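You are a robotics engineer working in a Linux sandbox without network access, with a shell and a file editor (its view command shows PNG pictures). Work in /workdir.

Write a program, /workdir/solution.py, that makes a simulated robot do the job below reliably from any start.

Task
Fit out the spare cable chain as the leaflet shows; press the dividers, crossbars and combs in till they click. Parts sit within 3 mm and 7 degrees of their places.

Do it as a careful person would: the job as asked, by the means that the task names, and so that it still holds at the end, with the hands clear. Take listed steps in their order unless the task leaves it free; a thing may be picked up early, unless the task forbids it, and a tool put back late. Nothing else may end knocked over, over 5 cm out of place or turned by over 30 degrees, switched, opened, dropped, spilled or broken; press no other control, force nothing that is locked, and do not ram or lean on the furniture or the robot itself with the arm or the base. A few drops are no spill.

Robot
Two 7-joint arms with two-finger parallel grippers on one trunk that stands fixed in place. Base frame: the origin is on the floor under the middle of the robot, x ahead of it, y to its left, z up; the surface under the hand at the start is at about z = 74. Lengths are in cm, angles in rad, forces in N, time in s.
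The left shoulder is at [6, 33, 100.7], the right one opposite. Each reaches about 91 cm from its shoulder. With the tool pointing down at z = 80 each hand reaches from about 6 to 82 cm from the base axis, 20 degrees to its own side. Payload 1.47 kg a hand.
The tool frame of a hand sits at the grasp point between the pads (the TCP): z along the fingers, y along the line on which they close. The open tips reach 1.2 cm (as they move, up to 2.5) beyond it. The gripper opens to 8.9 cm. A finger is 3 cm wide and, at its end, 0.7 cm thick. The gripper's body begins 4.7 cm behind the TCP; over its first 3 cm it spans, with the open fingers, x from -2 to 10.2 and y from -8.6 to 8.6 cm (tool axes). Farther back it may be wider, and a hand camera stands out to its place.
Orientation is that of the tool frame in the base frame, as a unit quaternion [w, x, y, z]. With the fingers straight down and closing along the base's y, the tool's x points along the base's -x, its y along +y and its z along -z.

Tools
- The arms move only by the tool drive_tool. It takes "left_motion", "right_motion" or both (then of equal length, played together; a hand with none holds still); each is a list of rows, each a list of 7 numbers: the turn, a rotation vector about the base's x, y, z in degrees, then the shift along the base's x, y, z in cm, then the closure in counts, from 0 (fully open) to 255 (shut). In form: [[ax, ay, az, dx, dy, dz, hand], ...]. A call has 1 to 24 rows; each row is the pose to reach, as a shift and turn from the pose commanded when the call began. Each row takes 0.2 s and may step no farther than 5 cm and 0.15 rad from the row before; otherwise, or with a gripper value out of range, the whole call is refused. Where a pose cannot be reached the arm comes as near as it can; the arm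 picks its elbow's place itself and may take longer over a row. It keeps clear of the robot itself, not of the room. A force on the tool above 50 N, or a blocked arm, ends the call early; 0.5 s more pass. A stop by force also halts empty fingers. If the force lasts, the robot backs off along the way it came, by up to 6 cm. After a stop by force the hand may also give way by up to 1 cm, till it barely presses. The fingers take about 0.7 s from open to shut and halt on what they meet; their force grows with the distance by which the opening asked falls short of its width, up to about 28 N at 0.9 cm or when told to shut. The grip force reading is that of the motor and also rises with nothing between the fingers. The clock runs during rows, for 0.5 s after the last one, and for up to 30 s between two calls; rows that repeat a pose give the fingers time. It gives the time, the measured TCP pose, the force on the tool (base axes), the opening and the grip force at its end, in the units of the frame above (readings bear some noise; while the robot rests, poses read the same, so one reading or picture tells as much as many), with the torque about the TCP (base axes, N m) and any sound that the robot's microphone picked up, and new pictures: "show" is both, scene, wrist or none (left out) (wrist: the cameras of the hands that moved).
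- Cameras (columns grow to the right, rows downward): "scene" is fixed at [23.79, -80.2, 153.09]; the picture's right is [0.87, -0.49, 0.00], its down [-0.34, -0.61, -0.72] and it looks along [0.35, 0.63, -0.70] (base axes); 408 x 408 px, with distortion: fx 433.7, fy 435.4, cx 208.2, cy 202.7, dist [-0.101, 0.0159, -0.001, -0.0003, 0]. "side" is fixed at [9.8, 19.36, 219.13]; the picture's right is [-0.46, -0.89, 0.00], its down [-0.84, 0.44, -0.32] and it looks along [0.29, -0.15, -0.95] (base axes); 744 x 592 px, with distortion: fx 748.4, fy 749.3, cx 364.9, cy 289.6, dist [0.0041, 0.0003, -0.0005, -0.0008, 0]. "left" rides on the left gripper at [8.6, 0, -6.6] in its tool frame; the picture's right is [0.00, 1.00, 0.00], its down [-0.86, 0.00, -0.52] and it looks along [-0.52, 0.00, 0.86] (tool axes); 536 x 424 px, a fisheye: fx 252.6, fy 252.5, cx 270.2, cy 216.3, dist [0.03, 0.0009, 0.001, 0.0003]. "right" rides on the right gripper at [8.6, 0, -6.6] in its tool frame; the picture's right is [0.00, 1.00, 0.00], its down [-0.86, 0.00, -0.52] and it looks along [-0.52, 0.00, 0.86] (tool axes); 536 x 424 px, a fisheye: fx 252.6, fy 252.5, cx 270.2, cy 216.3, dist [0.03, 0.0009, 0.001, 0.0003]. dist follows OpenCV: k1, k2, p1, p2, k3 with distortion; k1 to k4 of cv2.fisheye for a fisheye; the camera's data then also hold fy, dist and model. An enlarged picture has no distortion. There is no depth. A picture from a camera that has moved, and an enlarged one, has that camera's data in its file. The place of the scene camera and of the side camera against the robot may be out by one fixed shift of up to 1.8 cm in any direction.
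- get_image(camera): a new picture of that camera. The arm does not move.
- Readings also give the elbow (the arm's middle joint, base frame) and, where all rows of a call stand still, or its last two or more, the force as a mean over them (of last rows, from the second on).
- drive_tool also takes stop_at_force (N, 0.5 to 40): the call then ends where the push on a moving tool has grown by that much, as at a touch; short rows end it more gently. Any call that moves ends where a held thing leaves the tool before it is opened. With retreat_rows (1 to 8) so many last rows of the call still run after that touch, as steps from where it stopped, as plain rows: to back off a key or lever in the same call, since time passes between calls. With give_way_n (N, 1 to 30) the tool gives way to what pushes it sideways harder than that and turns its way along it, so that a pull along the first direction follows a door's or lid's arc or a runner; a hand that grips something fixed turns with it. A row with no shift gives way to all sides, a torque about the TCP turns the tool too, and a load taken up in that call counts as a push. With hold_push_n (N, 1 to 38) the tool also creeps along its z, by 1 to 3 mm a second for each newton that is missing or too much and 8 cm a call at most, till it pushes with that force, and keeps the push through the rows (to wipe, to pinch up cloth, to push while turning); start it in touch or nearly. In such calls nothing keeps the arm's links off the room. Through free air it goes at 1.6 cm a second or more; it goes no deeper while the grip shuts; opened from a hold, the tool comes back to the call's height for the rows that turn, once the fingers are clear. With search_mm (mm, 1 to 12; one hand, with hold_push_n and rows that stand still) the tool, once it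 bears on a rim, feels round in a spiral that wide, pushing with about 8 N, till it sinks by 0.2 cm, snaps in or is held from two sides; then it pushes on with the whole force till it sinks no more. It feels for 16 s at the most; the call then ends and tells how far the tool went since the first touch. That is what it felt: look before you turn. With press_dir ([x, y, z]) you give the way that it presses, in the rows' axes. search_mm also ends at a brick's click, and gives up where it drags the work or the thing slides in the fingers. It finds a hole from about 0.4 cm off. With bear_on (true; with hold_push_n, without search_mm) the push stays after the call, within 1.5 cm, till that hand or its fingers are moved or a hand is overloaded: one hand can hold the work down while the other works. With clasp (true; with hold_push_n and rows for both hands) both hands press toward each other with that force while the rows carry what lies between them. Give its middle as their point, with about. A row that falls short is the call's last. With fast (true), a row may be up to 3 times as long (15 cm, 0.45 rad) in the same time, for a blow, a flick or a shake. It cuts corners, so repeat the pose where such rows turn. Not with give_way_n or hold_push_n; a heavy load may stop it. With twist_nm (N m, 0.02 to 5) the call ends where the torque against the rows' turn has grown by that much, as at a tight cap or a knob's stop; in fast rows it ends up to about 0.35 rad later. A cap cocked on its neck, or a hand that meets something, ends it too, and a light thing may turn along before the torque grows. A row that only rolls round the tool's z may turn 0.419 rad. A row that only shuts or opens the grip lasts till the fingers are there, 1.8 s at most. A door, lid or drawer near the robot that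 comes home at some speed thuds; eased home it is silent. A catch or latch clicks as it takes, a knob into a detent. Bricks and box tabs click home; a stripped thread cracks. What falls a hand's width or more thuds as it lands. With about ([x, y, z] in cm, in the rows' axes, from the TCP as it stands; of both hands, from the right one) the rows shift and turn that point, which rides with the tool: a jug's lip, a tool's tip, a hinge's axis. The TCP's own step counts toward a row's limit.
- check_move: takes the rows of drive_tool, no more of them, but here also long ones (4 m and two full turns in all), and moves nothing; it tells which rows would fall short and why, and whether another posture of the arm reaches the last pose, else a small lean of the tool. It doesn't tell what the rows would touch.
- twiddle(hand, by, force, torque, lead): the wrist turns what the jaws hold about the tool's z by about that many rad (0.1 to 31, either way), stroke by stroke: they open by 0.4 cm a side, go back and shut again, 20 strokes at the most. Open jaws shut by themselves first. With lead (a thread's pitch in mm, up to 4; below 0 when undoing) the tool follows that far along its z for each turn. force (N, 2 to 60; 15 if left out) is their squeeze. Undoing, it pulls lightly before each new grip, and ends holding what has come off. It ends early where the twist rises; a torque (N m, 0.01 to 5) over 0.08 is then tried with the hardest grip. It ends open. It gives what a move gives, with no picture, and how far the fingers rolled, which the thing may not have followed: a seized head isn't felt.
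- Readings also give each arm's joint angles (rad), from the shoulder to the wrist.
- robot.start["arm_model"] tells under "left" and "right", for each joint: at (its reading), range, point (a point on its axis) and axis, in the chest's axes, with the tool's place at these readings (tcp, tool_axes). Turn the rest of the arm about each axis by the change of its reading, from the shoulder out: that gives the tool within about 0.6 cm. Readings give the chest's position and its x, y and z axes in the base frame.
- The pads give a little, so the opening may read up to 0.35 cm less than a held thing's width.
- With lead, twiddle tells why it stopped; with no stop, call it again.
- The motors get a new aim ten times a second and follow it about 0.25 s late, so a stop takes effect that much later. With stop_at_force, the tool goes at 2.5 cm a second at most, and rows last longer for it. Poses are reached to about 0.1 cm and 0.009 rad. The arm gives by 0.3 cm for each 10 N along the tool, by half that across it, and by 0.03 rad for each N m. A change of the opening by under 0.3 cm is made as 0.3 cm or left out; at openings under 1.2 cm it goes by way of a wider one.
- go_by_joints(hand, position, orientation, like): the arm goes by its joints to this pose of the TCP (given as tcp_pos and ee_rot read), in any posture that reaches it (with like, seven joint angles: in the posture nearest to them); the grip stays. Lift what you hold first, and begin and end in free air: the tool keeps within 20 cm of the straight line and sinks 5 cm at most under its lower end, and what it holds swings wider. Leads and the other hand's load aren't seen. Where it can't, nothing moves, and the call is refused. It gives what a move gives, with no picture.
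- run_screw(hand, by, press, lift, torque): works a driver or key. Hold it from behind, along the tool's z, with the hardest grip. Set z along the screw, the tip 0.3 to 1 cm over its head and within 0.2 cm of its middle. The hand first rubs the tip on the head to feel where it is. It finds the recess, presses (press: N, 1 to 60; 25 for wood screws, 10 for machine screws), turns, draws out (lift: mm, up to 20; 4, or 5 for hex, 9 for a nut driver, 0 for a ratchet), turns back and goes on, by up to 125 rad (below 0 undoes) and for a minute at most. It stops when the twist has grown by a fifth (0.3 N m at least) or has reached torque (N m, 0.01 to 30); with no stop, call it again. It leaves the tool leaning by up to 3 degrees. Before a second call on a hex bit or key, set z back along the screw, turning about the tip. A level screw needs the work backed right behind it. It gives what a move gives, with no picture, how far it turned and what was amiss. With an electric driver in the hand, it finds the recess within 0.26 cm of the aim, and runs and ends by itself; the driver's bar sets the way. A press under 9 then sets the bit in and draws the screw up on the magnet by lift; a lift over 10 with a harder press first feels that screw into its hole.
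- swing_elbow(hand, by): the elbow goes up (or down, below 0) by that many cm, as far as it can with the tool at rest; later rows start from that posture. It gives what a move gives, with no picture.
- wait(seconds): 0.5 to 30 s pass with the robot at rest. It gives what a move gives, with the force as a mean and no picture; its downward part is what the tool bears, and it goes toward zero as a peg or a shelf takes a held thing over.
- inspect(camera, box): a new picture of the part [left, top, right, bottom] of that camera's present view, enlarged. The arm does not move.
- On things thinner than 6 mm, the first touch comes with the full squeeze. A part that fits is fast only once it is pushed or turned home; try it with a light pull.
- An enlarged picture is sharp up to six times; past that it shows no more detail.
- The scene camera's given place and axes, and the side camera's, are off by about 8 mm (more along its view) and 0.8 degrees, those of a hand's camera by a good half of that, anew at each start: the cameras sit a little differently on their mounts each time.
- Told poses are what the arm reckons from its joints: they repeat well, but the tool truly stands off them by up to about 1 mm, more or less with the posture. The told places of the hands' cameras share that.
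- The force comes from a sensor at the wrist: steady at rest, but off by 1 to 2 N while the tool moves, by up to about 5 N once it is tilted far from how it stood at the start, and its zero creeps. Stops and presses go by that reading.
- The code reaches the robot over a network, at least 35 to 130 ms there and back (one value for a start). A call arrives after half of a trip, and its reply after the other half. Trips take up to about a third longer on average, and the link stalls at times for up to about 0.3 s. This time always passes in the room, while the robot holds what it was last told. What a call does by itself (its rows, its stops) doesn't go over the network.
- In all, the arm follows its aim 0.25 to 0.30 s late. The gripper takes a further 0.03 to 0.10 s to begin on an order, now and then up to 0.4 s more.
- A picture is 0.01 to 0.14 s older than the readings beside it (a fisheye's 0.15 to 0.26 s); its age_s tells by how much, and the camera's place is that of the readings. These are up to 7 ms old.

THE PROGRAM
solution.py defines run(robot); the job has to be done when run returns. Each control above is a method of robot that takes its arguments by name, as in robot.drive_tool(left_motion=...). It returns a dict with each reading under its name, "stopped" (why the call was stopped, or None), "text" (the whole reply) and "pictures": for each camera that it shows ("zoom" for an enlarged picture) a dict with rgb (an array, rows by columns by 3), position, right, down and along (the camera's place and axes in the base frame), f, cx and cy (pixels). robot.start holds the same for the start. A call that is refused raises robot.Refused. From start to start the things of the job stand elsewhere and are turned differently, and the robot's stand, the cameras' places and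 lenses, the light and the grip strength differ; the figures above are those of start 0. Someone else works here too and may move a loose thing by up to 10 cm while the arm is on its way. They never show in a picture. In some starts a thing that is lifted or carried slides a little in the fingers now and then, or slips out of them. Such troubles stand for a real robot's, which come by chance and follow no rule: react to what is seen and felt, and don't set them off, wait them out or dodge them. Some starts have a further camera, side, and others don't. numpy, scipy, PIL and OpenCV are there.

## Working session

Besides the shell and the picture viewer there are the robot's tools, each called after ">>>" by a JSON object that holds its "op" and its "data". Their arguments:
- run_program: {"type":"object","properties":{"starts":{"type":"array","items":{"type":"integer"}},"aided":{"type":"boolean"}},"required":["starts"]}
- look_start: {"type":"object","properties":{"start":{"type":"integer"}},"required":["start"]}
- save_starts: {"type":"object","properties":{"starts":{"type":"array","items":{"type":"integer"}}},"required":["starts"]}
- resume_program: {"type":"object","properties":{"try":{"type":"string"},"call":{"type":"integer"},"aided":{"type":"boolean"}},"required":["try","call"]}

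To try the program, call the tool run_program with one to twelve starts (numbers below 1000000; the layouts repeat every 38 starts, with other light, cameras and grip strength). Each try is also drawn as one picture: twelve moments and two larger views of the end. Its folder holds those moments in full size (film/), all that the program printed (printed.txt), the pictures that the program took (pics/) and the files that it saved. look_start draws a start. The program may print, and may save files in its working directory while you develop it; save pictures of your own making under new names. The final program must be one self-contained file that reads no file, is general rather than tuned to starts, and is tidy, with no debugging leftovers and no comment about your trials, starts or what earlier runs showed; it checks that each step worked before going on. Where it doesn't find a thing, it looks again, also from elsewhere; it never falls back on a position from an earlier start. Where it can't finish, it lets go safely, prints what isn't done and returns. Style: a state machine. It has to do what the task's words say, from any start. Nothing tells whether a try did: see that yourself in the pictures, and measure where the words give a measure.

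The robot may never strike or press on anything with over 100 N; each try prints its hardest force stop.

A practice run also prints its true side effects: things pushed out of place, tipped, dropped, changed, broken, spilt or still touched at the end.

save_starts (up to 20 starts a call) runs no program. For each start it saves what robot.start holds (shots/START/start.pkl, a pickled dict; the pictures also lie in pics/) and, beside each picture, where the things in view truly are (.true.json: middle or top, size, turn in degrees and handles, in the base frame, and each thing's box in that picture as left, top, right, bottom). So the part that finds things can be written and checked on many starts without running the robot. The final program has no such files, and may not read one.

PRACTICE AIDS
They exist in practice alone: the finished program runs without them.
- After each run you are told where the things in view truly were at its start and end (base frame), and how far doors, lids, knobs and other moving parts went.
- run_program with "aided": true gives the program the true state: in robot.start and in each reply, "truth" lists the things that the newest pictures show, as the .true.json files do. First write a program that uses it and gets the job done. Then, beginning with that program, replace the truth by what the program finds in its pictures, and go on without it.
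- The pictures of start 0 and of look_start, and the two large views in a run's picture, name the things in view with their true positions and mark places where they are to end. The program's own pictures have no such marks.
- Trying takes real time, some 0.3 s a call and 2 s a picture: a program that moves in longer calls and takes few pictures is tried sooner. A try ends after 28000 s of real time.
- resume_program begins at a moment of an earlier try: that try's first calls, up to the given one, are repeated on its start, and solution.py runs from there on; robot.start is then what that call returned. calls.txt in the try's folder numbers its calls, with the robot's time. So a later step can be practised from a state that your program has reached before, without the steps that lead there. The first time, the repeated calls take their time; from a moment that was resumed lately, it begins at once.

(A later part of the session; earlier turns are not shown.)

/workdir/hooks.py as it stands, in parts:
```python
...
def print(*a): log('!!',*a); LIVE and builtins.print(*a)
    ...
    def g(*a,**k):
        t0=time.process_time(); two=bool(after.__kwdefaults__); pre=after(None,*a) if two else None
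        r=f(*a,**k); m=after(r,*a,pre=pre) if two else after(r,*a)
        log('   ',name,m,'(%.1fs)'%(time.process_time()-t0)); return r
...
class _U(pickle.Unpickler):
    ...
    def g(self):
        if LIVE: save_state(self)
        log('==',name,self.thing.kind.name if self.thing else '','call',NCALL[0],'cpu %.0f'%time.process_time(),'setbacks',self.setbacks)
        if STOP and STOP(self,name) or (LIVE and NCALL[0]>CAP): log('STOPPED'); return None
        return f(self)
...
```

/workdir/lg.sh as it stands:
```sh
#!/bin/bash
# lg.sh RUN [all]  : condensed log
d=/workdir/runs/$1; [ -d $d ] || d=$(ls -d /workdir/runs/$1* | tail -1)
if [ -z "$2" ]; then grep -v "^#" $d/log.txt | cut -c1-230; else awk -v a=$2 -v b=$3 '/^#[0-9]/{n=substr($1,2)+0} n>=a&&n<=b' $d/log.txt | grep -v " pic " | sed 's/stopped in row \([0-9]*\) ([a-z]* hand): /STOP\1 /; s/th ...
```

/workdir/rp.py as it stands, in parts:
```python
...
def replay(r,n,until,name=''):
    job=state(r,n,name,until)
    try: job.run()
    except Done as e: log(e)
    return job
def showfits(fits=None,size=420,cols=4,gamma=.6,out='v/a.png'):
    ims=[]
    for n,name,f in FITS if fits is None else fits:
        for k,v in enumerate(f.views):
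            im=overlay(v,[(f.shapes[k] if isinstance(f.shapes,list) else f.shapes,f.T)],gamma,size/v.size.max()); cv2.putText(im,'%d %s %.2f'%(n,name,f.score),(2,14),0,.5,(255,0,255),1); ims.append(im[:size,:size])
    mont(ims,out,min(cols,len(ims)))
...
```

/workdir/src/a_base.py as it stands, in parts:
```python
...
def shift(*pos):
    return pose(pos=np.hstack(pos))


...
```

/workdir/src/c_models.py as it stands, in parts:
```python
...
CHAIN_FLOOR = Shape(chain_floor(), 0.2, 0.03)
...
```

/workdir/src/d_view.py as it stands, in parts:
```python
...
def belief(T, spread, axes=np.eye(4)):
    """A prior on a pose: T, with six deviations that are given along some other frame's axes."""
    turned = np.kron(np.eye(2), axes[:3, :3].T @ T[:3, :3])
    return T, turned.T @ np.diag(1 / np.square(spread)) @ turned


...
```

>>> {"op": "run_program", "data": {"starts": [1019,1020,1021,1022,1023,1024,1025,1026,1027,1028,1029,1030]}}

```text
start 1019: the program ran to its end; ended at 954 s after 780 calls; force stops 0; side effects: none; picture: runs/052_start1019/film.png
truly, at the start (base frame, cm): chain shelf middle [72.1, -19.8, 76.1], turned -91.0 degrees; chain shelf middle [72.1, -26.4, 76.1], turned -91.0 degrees; chain divider middle [43.5, 13.3, 74.4], turned -178.0 degrees; chain divider middle [58.1, -34.6, 74.4], turned -147.0 degrees; chain divider middle [48.4, -21.3, 74.4], turned 141.0 degrees; chain divider middle [59.5, 8.7, 75.5], turned -1.0 degrees; chain crossbar middle [91.7, 41.6, 74.7], turned 49.0 degrees; chain crossbar middle [70.9, 32.8, 74.7], turned 124.0 degrees; chain crossbar middle [42.8, 47.2, 74.7], turned 58.0 degrees; chain crossbar middle [39.0, 23.1, 74.7], turned 26.0 degrees; chain crossbar middle [66.9, 51.1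, 74.7], turned 151.0 degrees; tie comb middle [56.1, 37.6, 74.6], turned 28.0 degrees; tie comb middle [34.3, 5.0, 74.6], turned -91.0 degrees; divider holder middle [65.3, -23.0, 74.9], turned -91.0 degrees
truly, at the end (base frame, cm): chain shelf middle [56.5, 16.2, 77.4], turned 90.0 degrees; chain shelf middle [56.5, 3.8, 77.4], turned -90.0 degrees; chain divider middle [58.3, 3.8, 76.8], turned -90.0 degrees; chain divider middle [54.7, 3.8, 76.8], turned -90.0 degrees; chain divider middle [54.7, 16.2, 76.8], turned 90.0 degrees; chain divider middle [58.3, 16.2, 76.8], turned -90.0 degrees; chain crossbar middle [56.5, 3.8, 79.1], turned -90.0 degrees; chain crossbar middle [56.5, 16.2, 79.1], turned 90.0 degrees; chain crossbar middle [56.5, 22.4, 79.1], turned 90.0 degrees; chain crossbar middle [56.5, -2.4, 79.1], turned 90.0 degrees; chain crossbar middle [56.5, 10.0, 79.1], turned 90.0 degrees; tie comb middle [56.5, -8.7, 76.5], turned -90.0 degrees; tie comb middle [56.5, 28.7, 76.5], turned 90.0 degrees; divider holder middle [65.3, -23.0, 74.9], turned -91.0 degrees

start 1020: the program ran to its end; ended at 943 s after 755 calls; force stops 0; side effects: none; picture: runs/052_start1020/film.png
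truly, at the start (base frame, cm): chain shelf middle [73.9, -33.6, 76.1], turned -101.0 degrees; chain shelf middle [72.7, -40.1, 76.1], turned -101.0 degrees; chain divider middle [45.5, -29.0, 74.4], turned 170.0 degrees; chain divider middle [74.5, -20.8, 74.4], turned 176.0 degrees; chain divider middle [29.7, -7.2, 74.4], turned -72.0 degrees; chain divider middle [59.0, -19.2, 75.6], turned 76.0 degrees; chain crossbar middle [61.4, 27.3, 74.7], turned -138.0 degrees; chain crossbar middle [84.1, 30.5, 74.7], turned -63.0 degrees; chain crossbar middle [45.8, 22.8, 74.7], turned -43.0 degrees; chain crossbar middle [80.4, 40.5, 74.7], turned -61.0 degrees; chain crossbar middle [49.0, 38.7, 74.7], turned 144.0 degrees; tie comb middle [38.9, 4.3, 74.6], turned -29.0 degrees; tie comb middle [70.3, 24.4, 74.6], turned -9.0 degrees; divider holder middle [66.6, -35.5, 74.9], turned -101.0 degrees; comb holder middle [71.0, 0.0, 74.8], turned -90.0 degrees
truly, at the end (base frame, cm): chain shelf middle [56.5, 6.2, 77.4], turned -90.0 degrees; chain shelf middle [56.5, -6.2, 77.4], turned 90.0 degrees; chain divider middle [54.7, -6.2, 76.8], turned -90.0 degrees; chain divider middle [58.3, -6.2, 76.8], turned 90.0 degrees; chain divider middle [54.7, 6.2, 76.8], turned 90.0 degrees; chain divider middle [58.3, 6.2, 76.8], turned -90.0 degrees; chain crossbar middle [56.5, 6.2, 79.1], turned -90.0 degrees; chain crossbar middle [56.5, -6.2, 79.1], turned -90.0 degrees; chain crossbar middle [56.5, 0.0, 79.1], turned -90.0 degrees; chain crossbar middle [56.5, -12.4, 79.1], turned -90.0 degrees; chain crossbar middle [56.5, 12.4, 79.1], turned 90.0 degrees; tie comb middle [56.5, 18.7, 76.5], turned -90.0 degrees; tie comb middle [56.5, -18.7, 76.5], turned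 -90.0 degrees; divider holder middle [66.6, -35.5, 74.9], turned -101.0 degrees

start 1021: the program ran to its end; ended at 1080 s after 756 calls; force stops 0; side effects: none; picture: runs/052_start1021/film.png
truly, at the start (base frame, cm): chain shelf middle [69.9, -22.9, 76.1], turned -82.0 degrees; chain shelf middle [70.9, -29.4, 76.1], turned -82.0 degrees; chain divider middle [80.7, -24.3, 74.4], turned -65.0 degrees; chain divider middle [64.0, -0.7, 75.6], turned -47.0 degrees; chain divider middle [74.5, -37.9, 74.4], turned 154.0 degrees; chain divider middle [51.8, -33.0, 75.2], turned 67.0 degrees; chain crossbar middle [44.8, 10.0, 74.7], turned -119.0 degrees; chain crossbar middle [46.9, 29.3, 74.7], turned 18.0 degrees; chain crossbar middle [59.8, 37.0, 74.7], turned 0.0 degrees; chain crossbar middle [66.4, 37.0, 74.7], turned -26.0 degrees; chain crossbar middle [75.3, 37.4, 74.7], turned 14.0 degrees; tie comb middle [85.0, 36.2, 74.6], turned 175.0 degrees; tie comb middle [63.8, 10.3, 75.8], turned 14.0 degrees; divider holder middle [63.7, -27.2, 74.9], turned -82.0 degrees; comb holder middle [76.0, 5.0, 74.8], turned -90.0 degrees
truly, at the end (base frame, cm): chain shelf middle [69.9, -22.9, 76.1], turned -82.0 degrees; chain shelf middle [70.9, -29.4, 76.1], turned -82.0 degrees; chain divider middle [80.7, -24.3, 74.4], turned -65.0 degrees; chain divider middle [63.3, 11.2, 76.9], turned 90.0 degrees; chain divider middle [74.5, -37.9, 74.4], turned 154.0 degrees; chain divider middle [46.1, -10.0, 76.2], turned -60.0 degrees; chain crossbar middle [44.8, 10.0, 74.7], turned -119.0 degrees; chain crossbar middle [46.9, 29.3, 74.7], turned 18.0 degrees; chain crossbar middle [59.8, 37.0, 74.7], turned 0.0 degrees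; chain crossbar middle [66.4, 37.0, 74.7], turned -26.0 degrees; chain crossbar middle [75.3, 37.4, 74.7], turned 14.0 degrees; tie comb middle [85.0, 36.2, 74.6], turned 175.0 degrees; tie comb middle [38.0, 0.0, 74.6], turned 30.0 degrees; divider holder middle [63.7, -27.2, 74.9], turned -82.0 degrees
insert: the divider does not go in
check: the divider is not in its place
pick: the divider is caught or has slipped
insert: the divider does not go in
insert: the divider does not go in
pick: the fingers met something on their way to the divider
pick: the fingers met something on their way to the divider
pick: the fingers met something on their way to the divider
pick: the fingers met something on their way to the divider
pick: the fingers met something on their way to the divider
insert: the divider does not go in
insert: the divider does not go in
insert: the divider does not go in
check: the divider is not in its place
locate: the divider is not where it was
insert: the divider does not go in
insert: the divider does not go in
Not done: 4 x divider
Not done: 2 x shelf
Not done: 5 x crossbar
Not done: 2 x comb

start 1022: the program ran to its end; ended at 1558 s after 1159 calls; force stops 0; side effects: none; picture: runs/052_start1022/film.png
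truly, at the start (base frame, cm): chain shelf middle [77.4, -12.0, 76.1], turned -89.0 degrees; chain shelf middle [77.5, -18.6, 76.1], turned -89.0 degrees; chain divider middle [70.5, 13.3, 74.6], turned -158.0 degrees; chain divider middle [62.1, -33.3, 74.4], turned -171.0 degrees; chain divider middle [50.5, -28.2, 74.4], turned 39.0 degrees; chain divider middle [58.5, 3.9, 75.5], turned -10.0 degrees; chain crossbar middle [42.4, 40.8, 74.7], turned -72.0 degrees; chain crossbar middle [55.3, 47.9, 74.7], turned -46.0 degrees; chain crossbar middle [46.8, 59.4, 74.7], turned -102.0 degrees; chain crossbar middle [43.0, 23.0, 74.7], turned -99.0 degrees; chain crossbar middle [71.1, 57.9, 74.7], turned 136.0 degrees; tie comb middle [89.1, 43.9, 74.6], turned 91.0 degrees; tie comb middle [46.7, 12.2, 74.6], turned 25.0 degrees
truly, at the end (base frame, cm): chain shelf middle [61.4, 8.8, 77.4], turned -90.0 degrees; chain shelf middle [61.5, 21.2, 77.4], turned 90.0 degrees; chain divider middle [59.7, 8.8, 76.8], turned 90.0 degrees; chain divider middle [59.7, 21.2, 76.8], turned -90.0 degrees; chain divider middle [63.3, 8.8, 76.8], turned 90.0 degrees; chain divider middle [63.3, 21.2, 76.8], turned -90.0 degrees; chain crossbar middle [61.5, 2.6, 79.1], turned -90.0 degrees; chain crossbar middle [61.5, 8.8, 79.1], turned 90.0 degrees; chain crossbar middle [61.5, 15.0, 79.1], turned -90.0 degrees; chain crossbar middle [61.5, 27.4, 79.1], turned -90.0 degrees; chain crossbar middle [61.5, 21.2, 79.1], turned 90.0 degrees; tie comb middle [61.5, 33.7, 76.5], turned 90.0 degrees; tie comb middle [61.5, -3.7, 76.5], turned 90.0 degrees
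pick: the fingers met something on their way to the divider
pick: the fingers met something on their way to the divider
hand_over: the left arm was stopped: stopped (left hand): the held thing left the tool; the commanded pose is now the measured one
align: the crossbar no longer sits in the hand as it did
align: the crossbar no longer sits in the hand as it did

start 1023: the program ran to its end; ended at 1519 s after 1214 calls; force stops 0; side effects: none; picture: runs/052_start1023/film.png
truly, at the start (base frame, cm): chain shelf middle [73.0, -24.5, 76.1], turned -86.0 degrees; chain shelf middle [73.5, -31.1, 76.1], turned -86.0 degrees; chain divider middle [50.5, -41.1, 74.4], turned -42.0 degrees; chain divider middle [53.9, -29.2, 74.4], turned -22.0 degrees; chain divider middle [58.4, -41.0, 74.4], turned -118.0 degrees; chain divider middle [51.5, -7.2, 74.4], turned -78.0 degrees; chain crossbar middle [53.5, 32.8, 74.7], turned -88.0 degrees; chain crossbar middle [40.5, 15.2, 74.7], turned -97.0 degrees; chain crossbar middle [53.5, 47.8, 74.7], turned -174.0 degrees; chain crossbar middle [68.5, 38.5, 74.7], turned 178.0 degrees; chain crossbar middle [76.1, 35.0, 74.7], turned 176.0 degrees; tie comb middle [71.4, 11.6, 74.6], turned -4.0 degrees; tie comb middle [62.9, -14.7, 75.8], turned -70.0 degrees; divider holder middle [66.5, -28.3, 74.9], turned -86.0 degrees
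truly, at the end (base frame, cm): chain shelf middle [61.5, 11.2, 77.4], turned -90.0 degrees; chain shelf middle [61.5, -1.2, 77.4], turned -90.0 degrees; chain divider middle [63.3, 11.2, 76.8], turned 90.0 degrees; chain divider middle [63.3, -1.2, 76.8], turned -90.0 degrees; chain divider middle [59.7, 11.2, 76.8], turned 90.0 degrees; chain divider middle [59.7, -1.2, 76.8], turned -90.0 degrees; chain crossbar middle [61.5, 11.2, 79.1], turned -90.0 degrees; chain crossbar middle [61.5, 5.0, 79.1], turned -90.0 degrees; chain crossbar middle [61.5, -1.2, 79.1], turned 90.0 degrees; chain crossbar middle [61.5, 17.4, 79.1], turned 90.0 degrees; chain crossbar middle [61.5, -7.4, 79.1], turned 90.0 degrees; tie comb middle [61.5, -13.7, 76.5], turned -90.0 degrees; tie comb middle [61.5, 23.7, 76.5], turned 90.0 degrees; divider holder middle [66.5, -28.6, 74.9], turned -86.0 degrees
pick: the fingers met something on their way to the crossbar
align: the right hand has lost what it held

start 1024: the program ran to its end; ended at 1131 s after 892 calls; force stops 0; side effects: none; picture: runs/052_start1024/film.png
truly, at the start (base frame, cm): chain shelf middle [59.4, -21.1, 76.1], turned -82.0 degrees; chain shelf middle [60.3, -27.7, 76.1], turned -82.0 degrees; chain divider middle [54.7, 1.6, 75.6], turned -30.0 degrees; chain divider middle [70.8, -16.6, 74.4], turned -80.0 degrees; chain divider middle [57.6, -13.0, 75.6], turned -78.0 degrees; chain divider middle [62.6, -42.4, 74.4], turned -86.0 degrees; chain crossbar middle [40.7, 28.9, 74.7], turned 67.0 degrees; chain crossbar middle [76.7, 19.0, 74.7], turned -7.0 degrees; chain crossbar middle [54.6, 44.3, 74.7], turned -33.0 degrees; chain crossbar middle [64.5, 33.1, 74.7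], turned 29.0 degrees; chain crossbar middle [84.9, 33.7, 74.7], turned 25.0 degrees; tie comb middle [42.2, 5.0, 74.6], turned -54.0 degrees; tie comb middle [85.6, -27.9, 74.6], turned -30.0 degrees; divider holder middle [53.1, -25.4, 74.9], turned -82.0 degrees
truly, at the end (base frame, cm): chain shelf middle [56.4, -1.2, 77.4], turned -90.0 degrees; chain shelf middle [56.5, 11.2, 77.4], turned -90.0 degrees; chain divider middle [54.7, 11.2, 76.8], turned 90.0 degrees; chain divider middle [58.3, -1.2, 76.8], turned -90.0 degrees; chain divider middle [58.3, 11.2, 76.8], turned 90.0 degrees; chain divider middle [54.7, -1.2, 76.8], turned -90.0 degrees; chain crossbar middle [56.5, -7.4, 79.1], turned 90.0 degrees; chain crossbar middle [56.5, -1.2, 79.1], turned 90.0 degrees; chain crossbar middle [56.5, 5.0, 79.1], turned -90.0 degrees; chain crossbar middle [56.5, 17.4, 79.1], turned 90.0 degrees; chain crossbar middle [56.5, 11.2, 79.1], turned -90.0 degrees; tie comb middle [56.5, -13.7, 76.5], turned -90.0 degrees; tie comb middle [56.5, 23.7, 76.5], turned 90.0 degrees; divider holder middle [53.1, -25.3, 74.9], turned -82.0 degrees
pick: the jaws shut to 1.2 cm on the shelf, not to 2.4

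start 1025: the program ran to its end; ended at 1125 s after 854 calls; force stops 0; side effects: none; picture: runs/052_start1025/film.png
truly, at the start (base frame, cm): chain shelf middle [69.4, -26.1, 76.1], turned -73.0 degrees; chain shelf middle [71.3, -32.4, 76.1], turned -73.0 degrees; chain divider middle [55.8, -12.4, 75.6], turned -142.0 degrees; chain divider middle [43.9, 7.4, 74.4], turned -166.0 degrees; chain divider middle [34.4, -4.7, 74.4], turned -138.0 degrees; chain divider middle [44.5, -19.3, 74.4], turned -22.0 degrees; chain crossbar middle [44.4, 35.5, 74.7], turned -164.0 degrees; chain crossbar middle [79.1, 28.2, 74.7], turned 7.0 degrees; chain crossbar middle [65.1, 30.8, 74.7], turned 10.0 degrees; chain crossbar middle [36.1, 14.4, 74.7], turned 4.0 degrees; chain crossbar middle [76.0, 43.5, 74.7], turned -23.0 degrees; tie comb middle [49.2, 25.2, 74.6], turned -87.0 degrees; tie comb middle [55.8, 9.7, 75.8], turned -29.0 degrees; divider holder middle [63.8, -31.2, 74.9], turned -73.0 degrees; comb holder middle [71.0, 0.0, 74.8], turned -90.0 degrees
truly, at the end (base frame, cm): chain shelf middle [56.5, -6.2, 77.4], turned -90.0 degrees; chain shelf middle [56.4, 6.2, 77.4], turned -90.0 degrees; chain divider middle [58.3, 6.2, 76.8], turned -90.0 degrees; chain divider middle [54.7, -6.2, 76.8], turned -90.0 degrees; chain divider middle [58.3, -6.2, 76.8], turned 90.0 degrees; chain divider middle [54.7, 6.2, 76.8], turned -90.0 degrees; chain crossbar middle [56.5, 6.2, 79.1], turned -90.0 degrees; chain crossbar middle [56.5, -12.4, 79.1], turned -90.0 degrees; chain crossbar middle [56.5, 12.4, 79.1], turned 90.0 degrees; chain crossbar middle [56.5, 0.0, 79.1], turned 90.0 degrees; chain crossbar middle [56.5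, -6.2, 79.1], turned -90.0 degrees; tie comb middle [56.5, -18.7, 76.5], turned -90.0 degrees; tie comb middle [56.5, 18.7, 76.5], turned -90.0 degrees; divider holder middle [63.8, -31.2, 74.9], turned -73.0 degrees
pick: the fingers met something on their way to the crossbar
nudge: the left arm fell 0.4 cm and 0 degrees short

start 1026: the program ran to its end; ended at 1356 s after 978 calls; force stops 1, the hardest at 50 N; side effects: none; picture: runs/052_start1026/film.png
truly, at the start (base frame, cm): chain shelf middle [73.6, -27.3, 76.1], turned -90.0 degrees; chain shelf middle [73.7, -33.9, 76.1], turned -90.0 degrees; chain divider middle [61.2, -19.3, 75.6], turned 101.0 degrees; chain divider middle [71.5, -49.0, 74.4], turned 37.0 degrees; chain divider middle [43.2, -42.5, 74.4], turned -123.0 degrees; chain divider middle [63.6, -3.2, 75.7], turned -112.0 degrees; chain crossbar middle [62.2, 34.1, 74.7], turned -1.0 degrees; chain crossbar middle [48.9, -1.3, 74.7], turned -27.0 degrees; chain crossbar middle [88.8, 26.5, 74.7], turned -128.0 degrees; chain crossbar middle [35.4, 15.5, 74.7], turned -162.0 degrees; chain crossbar middle [44.0, 35.5, 74.7], turned -7.0 degrees; tie comb middle [71.2, 34.7, 74.6], turned 68.0 degrees; tie comb middle [78.6, 21.8, 74.6], turned 139.0 degrees; divider holder middle [66.9, -30.6, 74.9], turned -90.0 degrees; comb holder middle [76.0, 0.0, 74.8], turned -90.0 degrees
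truly, at the end (base frame, cm): chain shelf middle [61.4, -6.2, 77.4], turned -90.0 degrees; chain shelf middle [61.6, 6.2, 77.4], turned 90.0 degrees; chain divider middle [59.7, 6.2, 76.8], turned -90.0 degrees; chain divider middle [63.3, -6.2, 76.8], turned 90.0 degrees; chain divider middle [59.7, -6.2, 76.8], turned -90.0 degrees; chain divider middle [63.3, 6.2, 76.8], turned -90.0 degrees; chain crossbar middle [61.5, 12.4, 79.1], turned -90.0 degrees; chain crossbar middle [61.5, -12.4, 79.1], turned -90.0 degrees; chain crossbar middle [61.5, -6.2, 79.1], turned 90.0 degrees; chain crossbar middle [61.5, 0.0, 79.1], turned -90.0 degrees; chain crossbar middle [61.5, 6.2, 79.1], turned -90.0 degrees; tie comb middle [61.5, -18.7, 76.5], turned 89.0 degrees; tie comb middle [61.5, 18.7, 76.5], turned 90.0 degrees; divider holder middle [66.9, -30.6, 74.9], turned -90.0 degrees
hand_over: the left arm was stopped: stopped (left hand): the held thing left the tool; the commanded pose is now the measured one
hand_over: the left arm was stopped: stopped (left hand): the held thing left the tool; the commanded pose is now the measured one

start 1027: the program ran to its end; ended at 1140 s after 892 calls; force stops 0; side effects: none; picture: runs/052_start1027/film.png
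truly, at the start (base frame, cm): chain shelf middle [65.0, -27.2, 76.1], turned -106.0 degrees; chain shelf middle [63.2, -33.5, 76.1], turned -106.0 degrees; chain divider middle [40.1, -19.1, 74.4], turned 155.0 degrees; chain divider middle [73.8, -19.6, 74.4], turned 6.0 degrees; chain divider middle [55.5, -9.2, 75.4], turned 157.0 degrees; chain divider middle [40.3, -6.4, 74.4], turned -29.0 degrees; chain crossbar middle [50.1, 45.1, 74.7], turned 78.0 degrees; chain crossbar middle [40.4, 23.9, 74.7], turned 30.0 degrees; chain crossbar middle [64.9, 36.2, 74.7], turned -19.0 degrees; chain crossbar middle [73.3, 43.0, 74.7], turned -14.0 degrees; chain crossbar middle [52.3, 32.7, 74.7], turned 169.0 degrees; tie comb middle [74.4, 25.9, 74.6], turned -179.0 degrees; tie comb middle [53.9, 5.5, 75.8], turned -170.0 degrees; divider holder middle [57.6, -28.5, 74.9], turned -106.0 degrees; comb holder middle [71.0, 5.0, 74.8], turned -90.0 degrees
truly, at the end (base frame, cm): chain shelf middle [56.6, 11.2, 77.4], turned 90.0 degrees; chain shelf middle [56.5, -1.2, 77.4], turned -90.0 degrees; chain divider middle [54.7, 11.2, 76.8], turned 90.0 degrees; chain divider middle [58.3, 11.2, 76.8], turned -90.0 degrees; chain divider middle [54.7, -1.2, 76.8], turned 90.0 degrees; chain divider middle [58.3, -1.2, 76.8], turned -90.0 degrees; chain crossbar middle [56.5, 17.4, 79.1], turned 90.0 degrees; chain crossbar middle [56.5, -7.4, 79.1], turned 90.0 degrees; chain crossbar middle [56.5, -1.2, 79.1], turned -90.0 degrees; chain crossbar middle [56.5, 5.0, 79.1], turned -90.0 degrees; chain crossbar middle [56.5, 11.2, 79.1], turned 90.0 degrees; tie comb middle [56.5, -13.7, 76.5], turned -90.0 degrees; tie comb middle [56.5, 23.7, 76.5], turned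 -90.0 degrees; divider holder middle [57.6, -28.5, 74.9], turned -106.0 degrees
lay: the right hand has lost what it held
hand_over: the left arm was stopped: stopped (left hand): the held thing left the tool; the commanded pose is now the measured one

start 1028: the program ran to its end; ended at 1178 s after 890 calls; force stops 0; side effects: none; picture: runs/052_start1028/film.png
truly, at the start (base frame, cm): chain shelf middle [67.3, -14.4, 76.1], turned -76.0 degrees; chain shelf middle [68.9, -20.8, 76.1], turned -76.0 degrees; chain divider middle [81.3, -25.6, 74.4], turned 67.0 degrees; chain divider middle [80.0, -7.3, 74.4], turned 10.0 degrees; chain divider middle [70.1, -26.4, 75.0], turned 22.0 degrees; chain divider middle [58.3, 1.5, 75.6], turned -169.0 degrees; chain crossbar middle [53.4, 43.5, 74.7], turned 99.0 degrees; chain crossbar middle [58.0, 57.3, 74.7], turned 7.0 degrees; chain crossbar middle [38.5, 26.1, 74.7], turned 111.0 degrees; chain crossbar middle [66.2, 55.3, 74.7], turned -30.0 degrees; chain crossbar middle [76.5, 47.8, 74.7], turned 174.0 degrees; tie comb middle [37.5, 23.6, 75.9], turned 112.0 degrees; tie comb middle [62.5, 19.1, 75.8], turned -46.0 degrees; divider holder middle [61.5, -19.2, 74.9], turned -76.0 degrees
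truly, at the end (base frame, cm): chain shelf middle [61.5, 21.2, 77.4], turned -90.0 degrees; chain shelf middle [61.5, 8.8, 77.4], turned 90.0 degrees; chain divider middle [63.3, 8.8, 76.8], turned -90.0 degrees; chain divider middle [59.7, 21.2, 76.8], turned -90.0 degrees; chain divider middle [59.7, 8.8, 76.8], turned 90.0 degrees; chain divider middle [63.3, 21.2, 76.8], turned -90.0 degrees; chain crossbar middle [61.5, 15.0, 79.1], turned 90.0 degrees; chain crossbar middle [61.5, 2.6, 79.1], turned -90.0 degrees; chain crossbar middle [61.5, 21.2, 79.1], turned 90.0 degrees; chain crossbar middle [61.5, 27.4, 79.1], turned -90.0 degrees; chain crossbar middle [61.5, 8.8, 79.1], turned 90.0 degrees; tie comb middle [61.5, -3.7, 76.5], turned -90.0 degrees; tie comb middle [61.5, 33.7, 76.5], turned 90.0 degrees; divider holder middle [61.5, -19.2, 74.9], turned -76.0 degrees
pick: the fingers met something on their way to the divider

start 1029: the program ran to its end; ended at 1035 s after 826 calls; force stops 0; side effects: none; picture: runs/052_start1029/film.png
truly, at the start (base frame, cm): chain shelf middle [66.8, -19.2, 76.1], turned -90.0 degrees; chain shelf middle [66.8, -25.8, 76.1], turned -90.0 degrees; chain divider middle [65.3, -34.5, 74.4], turned 151.0 degrees; chain divider middle [55.0, -38.3, 74.4], turned 121.0 degrees; chain divider middle [73.6, -9.0, 74.4], turned -68.0 degrees; chain divider middle [43.3, -17.4, 74.4], turned -5.0 degrees; chain crossbar middle [47.3, 48.5, 74.7], turned 7.0 degrees; chain crossbar middle [69.5, 34.7, 74.7], turned -166.0 degrees; chain crossbar middle [52.6, 43.3, 74.7], turned 179.0 degrees; chain crossbar middle [83.8, 31.8, 74.7], turned 3.0 degrees; chain crossbar middle [82.6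, 42.0, 74.7], turned -103.0 degrees; tie comb middle [34.2, 26.7, 74.6], turned 147.0 degrees; tie comb middle [56.5, 5.3, 75.8], turned -4.0 degrees; divider holder middle [60.0, -22.5, 74.9], turned -90.0 degrees
truly, at the end (base frame, cm): chain shelf middle [56.6, 3.8, 77.4], turned 90.0 degrees; chain shelf middle [56.6, 16.2, 77.4], turned -90.0 degrees; chain divider middle [54.7, 3.8, 76.8], turned -90.0 degrees; chain divider middle [58.3, 3.8, 76.8], turned -90.0 degrees; chain divider middle [54.7, 16.2, 76.8], turned 90.0 degrees; chain divider middle [58.3, 16.2, 76.8], turned 90.0 degrees; chain crossbar middle [56.5, 3.8, 79.1], turned -90.0 degrees; chain crossbar middle [56.5, 10.0, 79.1], turned -90.0 degrees; chain crossbar middle [56.5, 16.2, 79.1], turned 90.0 degrees; chain crossbar middle [56.5, 22.4, 79.1], turned -90.0 degrees; chain crossbar middle [56.5, -2.4, 79.1], turned -90.0 degrees; tie comb middle [56.5, -8.7, 76.5], turned -90.0 degrees; tie comb middle [56.5, 28.7, 76.5], turned -90.0 degrees; divider holder middle [60.0, -22.5, 74.9], turned -90.0 degrees
pick: the jaws shut to 0.0 cm on the crossbar, not to 2.2

start 1030: the program ran to its end; ended at 1073 s after 852 calls; force stops 0; side effects: none; picture: runs/052_start1030/film.png
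truly, at the start (base frame, cm): chain shelf middle [63.3, -23.4, 76.1], turned -92.0 degrees; chain shelf middle [63.1, -30.0, 76.1], turned -92.0 degrees; chain divider middle [67.2, -34.9, 75.1], turned -84.0 degrees; chain divider middle [56.2, -37.4, 74.4], turned -74.0 degrees; chain divider middle [72.8, -25.8, 74.4], turned 127.0 degrees; chain divider middle [62.9, -19.3, 75.5], turned -38.0 degrees; chain crossbar middle [37.6, 34.9, 74.7], turned 102.0 degrees; chain crossbar middle [39.1, 20.6, 74.7], turned -67.0 degrees; chain crossbar middle [87.4, 30.6, 74.7], turned -19.0 degrees; chain crossbar middle [69.9, 31.2, 74.7], turned -145.0 degrees; chain crossbar middle [69.6, 44.0, 74.7], turned 13.0 degrees; tie comb middle [54.1, 37.7, 74.6], turned 4.0 degrees; tie comb middle [42.8, 5.5, 74.6], turned -62.0 degrees; divider holder middle [56.4, -26.5, 74.9], turned -92.0 degrees; comb holder middle [71.0, 5.0, 74.8], turned -90.0 degrees
truly, at the end (base frame, cm): chain shelf middle [56.5, 11.2, 77.4], turned 90.0 degrees; chain shelf middle [56.5, -1.2, 77.4], turned -90.0 degrees; chain divider middle [54.7, 11.2, 76.8], turned -90.0 degrees; chain divider middle [58.3, -1.2, 76.8], turned 90.0 degrees; chain divider middle [58.3, 11.2, 76.8], turned 90.0 degrees; chain divider middle [54.7, -1.2, 76.8], turned -90.0 degrees; chain crossbar middle [56.5, 11.2, 79.1], turned 90.0 degrees; chain crossbar middle [56.5, 5.0, 79.1], turned -90.0 degrees; chain crossbar middle [56.5, 17.4, 79.1], turned 90.0 degrees; chain crossbar middle [56.5, -7.4, 79.1], turned -90.0 degrees; chain crossbar middle [56.5, -1.2, 79.1], turned 90.0 degrees; tie comb middle [56.5, -13.7, 76.5], turned -90.0 degrees; tie comb middle [56.5, 23.7, 76.5], turned -90.0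 degrees; divider holder middle [56.4, -26.5, 74.9], turned -92.0 degrees
hand_over: the left arm was stopped: stopped (left hand): the held thing left the tool; the commanded pose is now the measured one
```

```bash
cd /workdir; ./lg.sh 052_start1021 | grep -v "^==" | cut -c1-200 | head -90
```

```text
    calibrate 0.80 [-0.   -0.   -0.    0.1  -0.18 -1.13] (2.3s)
    calibrate 0.88 [-0.   -0.   -0.    0.46 -0.17  0.58] (2.8s)
    update ('[62.35  4.95 74.  ] r[ 0.   0.  -0.1]', 16, 'leafl [93.7  4.3 74. ] 0.00 | divid [ 63.7 -27.   74. ] 0.00 | comb  [76.2  5.1 74. ] 0.00 | shelf [ 69.9 -22.8  76.1] 0.00 | shelf [ 70.9 -29
    refit_chain True 0.66 n670 moved [-0.02  0.02 -0.02] now [62.33  4.97 73.98] r[ 0.   0.  -0.1] (0.2s)
    relocate True 0.00 d[ 0.08  0.04 -0.03] r[-0.   0.  -0.2] at [63.78 10.31 75.78] tilt 90  (0.9s)
    pick left lay pinch2 cost 12.7 gap 0.8 tilt 0 bite 0.63 (1.1s)
    verify 0.87 n308 d[ 0.01  0.04 -0.06] r[ 0.8  0.2 -0.2]  (0.1s)
    see 0.90 n264 d[ 0.02 -0.01 -0.02] r[-0.1  0.  -0.2] hold [ 4.83 -0.3   2.26]  (0.4s)
    refit_chain True 0.62 n659 moved [-0.03  0.09  0.01] now [62.3   5.07 73.99] r[ 0.  0. -0.] (0.2s)
    relocate True 0.00 d[-0.11 -0.05 -0.05] r[-0.3  0.3  0.6] at [63.96 -0.64 75.63] tilt 97  (0.6s)
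    pick right lay pinch0 cost 9.9 gap 0.8 tilt 1 bite 0.50 (5.2s)
    verify 0.74 n267 d[-0.05 -0.07 -0.06] r[ 0.1 -0.  -0.2]  (0.1s)
    see 0.72 n211 d[0.02 0.06 0.02] r[ 0.1 -1.4  0.3] hold [ 1.27 -0.02  2.16]  (0.6s)
    relocate True 0.00 d[-0.01  0.02 -0.  ] r[-0.2  0.   0.1] at [45.99 -9.97 74.47] tilt 97  (0.8s)
    pick right pass pinch0 cost 4.0 gap 1.3 tilt 1 bite 0.93 (11.1s)
    verify 0.81 n264 d[ 0.    0.02 -0.06] r[ 0.2 -0.  -0.2]  (0.0s)
    see 0.74 n208 d[-0.03  0.05 -0.03] r[-0.   0.   0.2] hold [-2.1  -0.02  2.16]  (0.7s)
    see 0.80 n208 d[ 0.02  0.07 -0.08] r[-0.  -0.   0.2] hold [-2.05 -0.    2.11]  (0.6s)
    see 0.80 n82 d[-0.04 -0.   -0.05] r[-0. -1.  0.] hold [-0.04 -0.    2.67]  (0.5s)
    refit_chain True 0.67 n319 moved [ 0.05 -0.1  -0.02] now [62.34  4.96 73.98] r[ 0.   0.  -0.1] (0.1s)
    see 0.82 n84 d[ 0.    0.01 -0.02] r[-0.1  0.4  0. ] hold [0.   0.01 2.7 ]  (0.4s)
    refit_chain True 0.69 n313 moved [-0.03  0.02  0.  ] now [62.32  4.98 73.98] r[ 0.   0.  -0.1] (0.1s)
!! insert: the divider does not go in
    see 0.79 n81 d[-0.06  0.   -0.03] r[-0.1 -0.1 -0. ] hold [-0.06  0.    2.69]  (0.6s)
    refit_chain True 0.66 n325 moved [-0.    0.02  0.01] now [62.32  5.   73.99] r[ 0. -0. -0.] (0.1s)
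    see 0.79 n84 d[-0.    0.01 -0.  ] r[-0.  0. -0.] hold [-0.    0.01  2.72]  (0.6s)
    refit_chain True 0.71 n313 moved [ 0.   -0.03  0.01] now [62.32  4.97 74.  ] r[ 0.   0.  -0.1] (0.1s)
    verify 0.25 n248 d[0.02 0.07 0.  ] r[ 0.2 -0.2 -0.3]  (0.0s)
    refit_chain True 0.65 n648 moved [ 0.05 -0.02 -0.01] now [62.36  4.96 73.99] r[ 0.   0.  -0.1] (0.1s)
    verify 0.42 n123 d[-0.15 -0.01 -0.06] r[-0.1  0.8  0.1]  (0.0s)
    verify 0.33 n123 d[-0.18  0.01  0.  ] r[-0.  -0.2  0.3]  (0.0s)
!! check: the divider is not in its place
    refit_chain True 0.61 n646 moved [-0.05  0.01 -0.01] now [62.31  4.97 73.98] r[ 0.   0.  -0.1] (0.1s)
    relocate False 0.00 d[0. 0. 0.] r[0. 0. 0.] at [64.17 11.16 76.74] tilt 0  (3.3s)
    refit_chain True 0.68 n661 moved [ 0.01  0.03 -0.01] now [62.33  5.   73.97] r[ 0.   0.  -0.1] (0.1s)
    relocate True 0.00 d[-9.11  3.57 -0.58] r[ -19.4  -12.2 -175.4] at [55.07 14.73 76.16] tilt 15  (5.9s)
    refit_chain True 0.58 n663 moved [0.01 0.01 0.01] now [62.34  5.01 73.98] r[ 0.  -0.  -0.1] (0.2s)
    relocate True 0.00 d[ 7.62 -4.26  0.21] r[-73.  -20.4   0.2] at [62.68 10.46 76.36] tilt 81  (2.6s)
    refit_chain True 0.67 n653 moved [-0.01 -0.   -0.  ] now [62.33  5.01 73.98] r[ 0.  0. -0.] (0.2s)
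    relocate True 0.00 d[0.56 0.74 0.4 ] r[80.6  7.9  6.5] at [63.24 11.2  76.76] tilt 0  (4.1s)
    pick left set pinch1 cost 0.8 gap 1.3 tilt 0 bite 2.58 (4.1s)
    verify 0.87 n238 d[ 0.02 -0.02 -0.  ] r[ 0.1 -0.3 -0.3]  (0.1s)
!! pick: the divider is caught or has slipped
    relocate True 0.00 d[-0.06  0.14 -0.02] r[  -0.2    1.1 -179.9] at [45.88 -9.82 76.19] tilt 0  (0.6s)
    pick left set pinch1 cost 0.8 gap 1.3 tilt 0 bite 2.58 (7.1s)
    verify 0.85 n238 d[-0.02 -0.06  0.  ] r[-0.2  0.1  0.1]  (0.0s)
    see 0.69 n65 d[ 0.03 -0.04 -0.03] r[ 0.2 -0.2 -0. ] hold [0.08 0.01 1.93]  (0.4s)
    refit_chain True 0.68 n324 moved [ 0.01 -0.03  0.01] now [62.33  4.98 73.98] r[ 0.   0.  -0.1] (0.1s)
    see 0.83 n67 d[ 0.07 -0.04 -0.03] r[ 0.2  0.4 -0. ] hold [0.12 0.   1.93]  (0.5s)
    refit_chain True 0.67 n317 moved [-0.01 -0.03 -0.01] now [62.33  4.95 73.98] r[ 0.   0.  -0.1] (0.1s)
!! insert: the divider does not go in
    relocate True 0.00 d[ 0.03  0.09 -0.04] r[0.3 0.1 0. ] at [46.03 -9.91 76.17] tilt 0  (0.5s)
    pick left set pinch1 cost 0.8 gap 1.3 tilt 0 bite 2.58 (7.2s)
    verify 0.87 n238 d[-0.02 -0.06  0.  ] r[-0.2  0.1  0.1]  (0.0s)
    see 0.68 n61 d[-0.04  0.   -0.04] r[ 0.2 -0.2 -0. ] hold [-0.02  0.    1.91]  (0.4s)
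    refit_chain True 0.68 n321 moved [-0.    0.03  0.01] now [62.33  4.98 73.99] r[ 0.   0.  -0.1] (0.1s)
    see 0.82 n61 d[-0.07 -0.    0.  ] r[0.2 0.2 0. ] hold [-0.05 -0.    1.95]  (0.4s)
    refit_chain True 0.67 n320 moved [-0.    0.   -0.01] now [62.33  4.98 73.98] r[ 0.   0.  -0.1] (0.1s)
!! insert: the divider does not go in
    refit_chain True 0.61 n663 moved [ 0.    0.   -0.01] now [62.33  4.99 73.97] r[ 0.   0.  -0.1] (0.1s)
    relocate True 0.00 d[-0.02 -0.06 -0.01] r[-0.2 -0.1 -0.1] at [64.65 11.77 77.37] tilt 0  (0.7s)
    pick left set pinch1 cost 1.4 gap 0.8 tilt 0 bite 2.58 (3.4s)
    verify 0.88 n238 d[ 0.03  0.05 -0.06] r[ 0.2 -0.1 -0.2]  (0.0s)
!! pick: the fingers met something on their way to the divider
    refit_chain True 0.61 n664 moved [-0.    0.02 -0.01] now [62.33  5.01 73.96] r[ 0.   0.  -0.1] (0.1s)
    relocate True 0.00 d[-0.03  0.02 -0.01] r[-0.   0.1  0.2] at [64.62 11.79 77.36] tilt 0  (0.7s)
    pick left set pinch1 cost 1.5 gap 0.8 tilt 0 bite 2.58 (3.6s)
    verify 0.77 n238 d[ 0.06 -0.06  0.06] r[-0.  -0.  -0.3]  (0.0s)
!! pick: the fingers met something on their way to the divider
    update ('[62.33  5.01 73.96] r[ 0.   0.  -0.1]', 16, 'leafl [93.7  4.3 74. ] 0.00 | divid [ 63.7 -27.   74. ] 0.00 | comb  [76.2  5.1 74. ] 0.00 | shelf [ 69.9 -22.8  76.1] 0.00 | shelf [ 70.9 -29
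    refit_chain True 0.62 n664 moved [-0.01 -0.04  0.02] now [62.33  4.97 73.98] r[ 0.  0. -0.] (0.2s)
    relocate True 0.00 d[ 0.02 -0.03  0.02] r[-0.  -0.  -0.1] at [64.65 11.76 77.38] tilt 0  (0.8s)
    pick left set pinch1 cost 3.4 gap 0.8 tilt 0 bite 1.83 (3.6s)
    verify 0.85 n239 d[0.02 0.03 0.  ] r[ 0.3 -0.  -0.5]  (0.0s)
!! pick: the fingers met something on their way to the divider
    refit_chain True 0.60 n660 moved [ 0.01  0.01 -0.  ] now [62.33  4.98 73.97] r[ 0.   0.  -0.1] (0.2s)
    relocate True 0.00 d[-0.01  0.01 -0.  ] r[ 0.   0.  -0.2] at [64.63 11.76 77.37] tilt 0  (0.9s)
    pick left set pinch1 cost 3.4 gap 0.8 tilt 0 bite 1.83 (3.4s)
    verify 0.79 n238 d[ 0.05 -0.06  0.  ] r[-0.  -0.   0.2]  (0.0s)
!! pick: the fingers met something on their way to the divider
    refit_chain True 0.61 n665 moved [0.   0.03 0.  ] now [62.33  5.01 73.97] r[ 0.   0.  -0.1] (0.2s)
    relocate True 0.00 d[-0.    0.02  0.  ] r[ 0.1 -0.   0.1] at [64.63 11.79 77.38] tilt 0  (0.8s)
    pick left set pinch1 cost 5.1 gap 0.8 tilt 30 bite 1.83 (4.2s)
    verify 0.68 n244 d[ 0.07 -0.12  0.  ] r[ 0.3 -0.1  0. ]  (0.0s)
!! pick: the fingers met something on their way to the divider
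    refit_chain True 0.62 n663 moved [-0.01  0.01 -0.02] now [62.33  5.02 73.96] r[ 0.  0. -0.] (0.1s)
    relocate True 0.00 d[-0.03  0.01 -0.02] r[  0.3   0.1 180. ] at [64.61 11.8  77.36] tilt 0  (0.7s)
    pick right set pinch1 cost 5.2 gap 0.8 tilt 30 bite 1.83 (3.6s)
    verify 0.82 n215 d[0.1  0.11 0.  ] r[ 0.2 -0.2 -0.3]  (0.0s)
    see 0.74 n153 d[-0.04 -0.25 -0.05] r[0.4 1.4 0.1] hold [ 0.94 -0.05  3.33]  (0.5s)
```

```bash
cd /workdir && sed -n 1,80p src/c_models.py | grep -n "def chain_floor" -A32; ls runs/052_start1021/st | head -30 | tr '\n' ' '; sed -n '/^def best_shift/,/^def /p;/^def match/,/^def /p' src/d_view.py
```

```text
44:def chain_floor():
45-    solids = [box(14.8, 42, (0, 0.4))]
46-    for y in (-COMB_Y, *PITCH * np.arange(-2, 3), COMB_Y):
47-        slots = {PITCH: (spans((-DIVIDER_X, DIVIDER_X), 1.0), spans([y], 2.1)),
48-                 COMB_Y: (spans([0], 6.12), spans([y], 1.0))}.get(abs(y), ())
49-        solids += slab((-5, 5), (y - 1.6, y + 1.6), (0.41, FLOOR), *slots)
50-    return solids
51-
52-
53-def chain_walls():
54-    solids = []
55-    for side in (-1, 1):
56-        x = (side * 5.0, side * 5.8)
57-        for y in PITCH * np.arange(-2, 3):
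58-            solids.append(box(x, (y - 1.18, y + 1.18), (0.4, 5.1)))
59-        for y in PITCH * np.arange(-1.5, 2):
60-            solids.append(box(x, (y - 1.92, y + 1.92), (0.4, 5.8)))
61-        for s in (-1, 1):
62-            outline = [(13.58, 0.4), (20.35, 0.4), (20.35, 2.5), (17.45, 5.8), (13.58, 5.8)]
63-            solids.append(prism([(s * y, z) for y, z in outline], 0, x))
64-    return solids
65-
66-
67-def divider_holder_solids():
68-    ribs = [box((s * 2.8, s * 3.85), (3.5, 10.1), (0.87, 1.9)) for s in (-1, 1)]
69-    pockets = slab((-7.5, 7.5), (-10.5, 2.2), (0.87, 1.6), spans((-3.3, 3.3), 2.2), spans((-7.5, -1.0), 1.05))
70-    return [box(15, 21, (0, 0.87)), *pockets, *ribs]
71-
72-
73-def rounded(half, front, back, radius, both):
74-    """Outline (x, z) of a plate with round corners at its front, or at both ends."""
75-    t = np.linspace(0, np.pi / 2, 5)
76-    side = list(zip(half - radius * (1 - np.sin(t)), front - radius * (1 - np.cos(t))))
0000_calibrate.pkl 0024_survey.pkl 0073_choose.pkl 0073_locate.pkl 0081_decide.pkl 0081_pick.pkl 0091_measure.pkl 0093_lay.pkl 0098_choose.pkl 0098_locate.pkl 0108_decide.pkl 0108_pick.pkl 0118_measure.pkl 0120_lay.pkl 0125_locate.pkl 0133_decide.pkl 0133_pick.pkl 0144_measure.pkl 0146_hand_over.pkl 0161_measure.pkl 0163_carry.pkl 0165_align.pkl 0172_insert.pkl 0180_recover.pkl 0183_measure.pkl 0185_carry.pkl 0186_align.pkl 0195_insert.pkl 0201_press.pkl 0206_let_go.pkl def match(shape, poses, views, tolerance, tints, spread=None):
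    """The merit of each of many poses: how well the shape's edges meet the pictures' edges, to
    within tolerance (cm), and how well it covers its colour. With spread, also the poses after
    one step toward these edges."""
    edges, faces = shape.aspects
    merit, H, g = 0, 0, 0
    for view, tint in zip(views, tints):
        T = (inverse(view.T) @ poses).astype(np.float32)
        R, Rt, t = T[:, :3, :3], T[:, :3, :3].transpose(0, 2, 1), T[:, None, :3, 3]
        aspect = (-(t @ R)[:, 0] @ SIGHTS.T.astype(np.float32)).argmax(1)
        width, height = map(int, view.size)

        def cells(u, v):
            return np.clip(v, 0, height - 1).astype(np.int32) * width + np.clip(u, 0, width - 1).astype(np.int32)

        def place(points):
            local = points @ Rt + t
            u, v = (float(view.f) * local[..., k] / local[..., 2] + float(view.centre[k] + 0.5) for k in (0, 1))
            shown = (u > 1) & (v > 1) & (u < width - 1) & (v < height - 1)
            return local, u, v, shown & (view.nearness.take(cells(u, v)) * (local[..., 2] - 0.3) < 1)

        points = edges[aspect, :, 0]
        local, u, v, shown = place(points)
        along = edges[aspect, :, 1] @ Rt
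        line = along[..., :2] * local[..., 2:] - local[..., :2] * along[..., 2:]
        normal = np.arctan2(-line[..., 0], line[..., 1])
        layer = np.round(normal * (EDGE_BINS / np.pi)).astype(np.int32) % EDGE_BINS * (width * height)
        miss = view.edge_maps.take(layer + cells(u, v))
        reach = np.maximum(tolerance * float(view.f) / t[..., 2], 1.2)
        hit = 1 / (1 + (miss / reach) ** 2)
        merit = merit + np.where(shown, hit, 0.45).mean(1)
        if tint is not None:
            _, fu, fv, open_to_view = place(faces[aspect])
            merit = merit + 0.5 * (np.where(open_to_view, tint.take(cells(fu, fv)), 0.6).mean(1) - 1)
        if spread is not None:
            nu, nv = np.cos(normal), np.sin(normal)
            ahead, behind = (view.edge_maps.take(layer + cells(u + s * nu, v + s * nv)) for s in (1, -1))
            J = edge_jacobian(float(view.f), R, points, local, np.stack([nu, nv], -1))
            weighted = (J * (shown * hit ** 2 / reach ** 2)[..., None]).transpose(0, 2, 1)
            H, g = H + weighted @ J, g + weighted @ (miss * np.clip((behind - ahead) / 2, -1, 1))[..., None]
    if spread is None:
        return merit / len(views)
    step = np.linalg.solve(H + np.diag(0.5 / np.square(spread)), g)[..., 0]
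    return merit / len(views), poses @ twist(1.3 * step)


def search(shape, guesses, views, spread, tints=None, keep=150, best=4, coarse=1.0):
def best_shift(shape, T, views, spread, step):
    """T, shifted within about twice the spread (base axes) to where its edges meet most of the views' edges."""
    grid = np.stack(np.meshgrid(*[step * np.arange(-n, n + 1) for n in np.round(2 * np.array(spread) / step)]), -1)
    grid = grid.reshape(-1, 1, 3)
    merit, total = np.zeros(len(grid)), 20
    for view in views:
        points, normals, _ = edge_samples(shape, T, view, 200)
        if len(points):
            layer = np.round(np.arctan2(normals[:, 1], normals[:, 0]) * EDGE_BINS / np.pi).astype(int) % EDGE_BINS
            points = apply(T, points)
            u, v = np.moveaxis(np.clip(view.project(points + grid) + 0.5, 0, view.size - 1).astype(int), -1, 0)
            reach = max(1.0, 0.6 * step * view.scale(points.mean(0)))
            merit += (1 / (1 + (view.edge_maps[layer, v, u] / reach) ** 2)).sum(1)
            total += len(points)
    return shift(grid[np.argmax(merit / total - 0.01 * ((grid[:, 0] / spread) ** 2).sum(1)), 0]) @ T


class Fit:
    """A body's pose T, the share of its edges that the pictures confirm, and the number of edge points seen."""

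    def __init__(self, T, score, count):
        self.T, self.score, self.count = T, score, count


def fit_edges(shapes, T, views, reaches, prior, play=0.0):
```

```bash
cd /workdir && cat > t50.py <<'E'
exec(open('rp.py').read())
_fe2=fit_edges; ALL=[]
def fit_edges(shapes,T,views,*a):
    r=_fe2(shapes,T,views,*a)
    if shapes is CHAIN_FLOOR: ALL.append((NCALL[0],'c',r)); builtins.print('   chain fit',T[:3,3],'->',r.T[:3,3],'%.2f %d'%(r.score,r.count),len(views))
    return r
job=replay('52_1021',int(sys.argv[1]),int(sys.argv[2]),sys.argv[3])
pickle.dump([(n,r.T,[(v.rgb,v.f,v.centre,v.T,v.white) for v in r.views]) for n,_,r in ALL],open('/tmp/ch.pkl','wb'))
f=ALL[-1][2]
for x in np.arange(-1.6,1,.2):
    T=shift(x,0,0)@f.T; g=_fe2(CHAIN_FLOOR,T,f.views,(.12,.1,.08,.06,.05),belief(T,[.002,.002,.004,.1,.2,.05]),.03); builtins.print('%.1f'%x,g.T[:3,3],'%.2f %d'%(g.score,g.count))
    if abs(x+.8)<.01: G=g
showfits([(0,'wrong',f),(0,'right',G)],size=700,cols=2)
E
python t50.py 40 132 survey 2>&1 | grep -v "^#" | cut -c1-150 | tail -30
```

```text
== measure comb call 91 cpu 15 setbacks 0
    see 0.90 n264 d[ 0.02 -0.01 -0.02] r[-0.1  0.  -0.2] hold [ 4.83 -0.3   2.26]  (0.3s)
== lay comb call 93 cpu 15 setbacks 0
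== choose comb call 98 cpu 15 setbacks 0.5
== locate divider call 98 cpu 15 setbacks 0.5
   chain fit [62.27  5.1  73.93] -> [62.3   5.07 73.99] 0.62 659 2
    refit_chain True 0.62 n659 moved [-0.03  0.09  0.01] now [62.3   5.07 73.99] r[ 0.  0. -0.] (0.1s)
    relocate True 0.00 d[-0.11 -0.05 -0.05] r[-0.3  0.3  0.6] at [63.96 -0.64 75.63] tilt 97  (0.4s)
== decide divider call 108 cpu 16 setbacks 0.5
    pick right lay pinch0 cost 9.9 gap 0.8 tilt 1 bite 0.50 (4.1s)
== pick divider call 108 cpu 20 setbacks 0.5
    verify 0.74 n267 d[-0.05 -0.07 -0.06] r[ 0.1 -0.  -0.2]  (0.0s)
== measure divider call 118 cpu 20 setbacks 0.5
    see 0.72 n211 d[0.02 0.06 0.02] r[ 0.1 -1.4  0.3] hold [ 1.27 -0.02  2.16]  (0.5s)
== lay divider call 120 cpu 21 setbacks 0.5
== locate divider call 125 cpu 21 setbacks 1.0
end of tape
-1.6 [60.69  5.07 73.99] 0.66 633
-1.4 [60.91  5.07 73.99] 0.65 633
-1.2 [61.1   5.07 73.98] 0.62 644
-1.0 [61.35  5.07 73.98] 0.69 642
-0.8 [61.49  5.07 73.99] 0.76 643
-0.6 [61.7   5.07 73.99] 0.64 639
-0.4 [61.87  5.07 73.98] 0.63 642
-0.2 [62.1   5.07 73.99] 0.61 643
-0.0 [62.3   5.07 73.99] 0.62 658
0.2 [62.48  5.07 73.99] 0.64 646
0.4 [62.72  5.07 73.99] 0.60 657
0.6 [62.92  5.07 73.99] 0.60 651
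0.8 [63.1   5.07 73.99] 0.58 650
```

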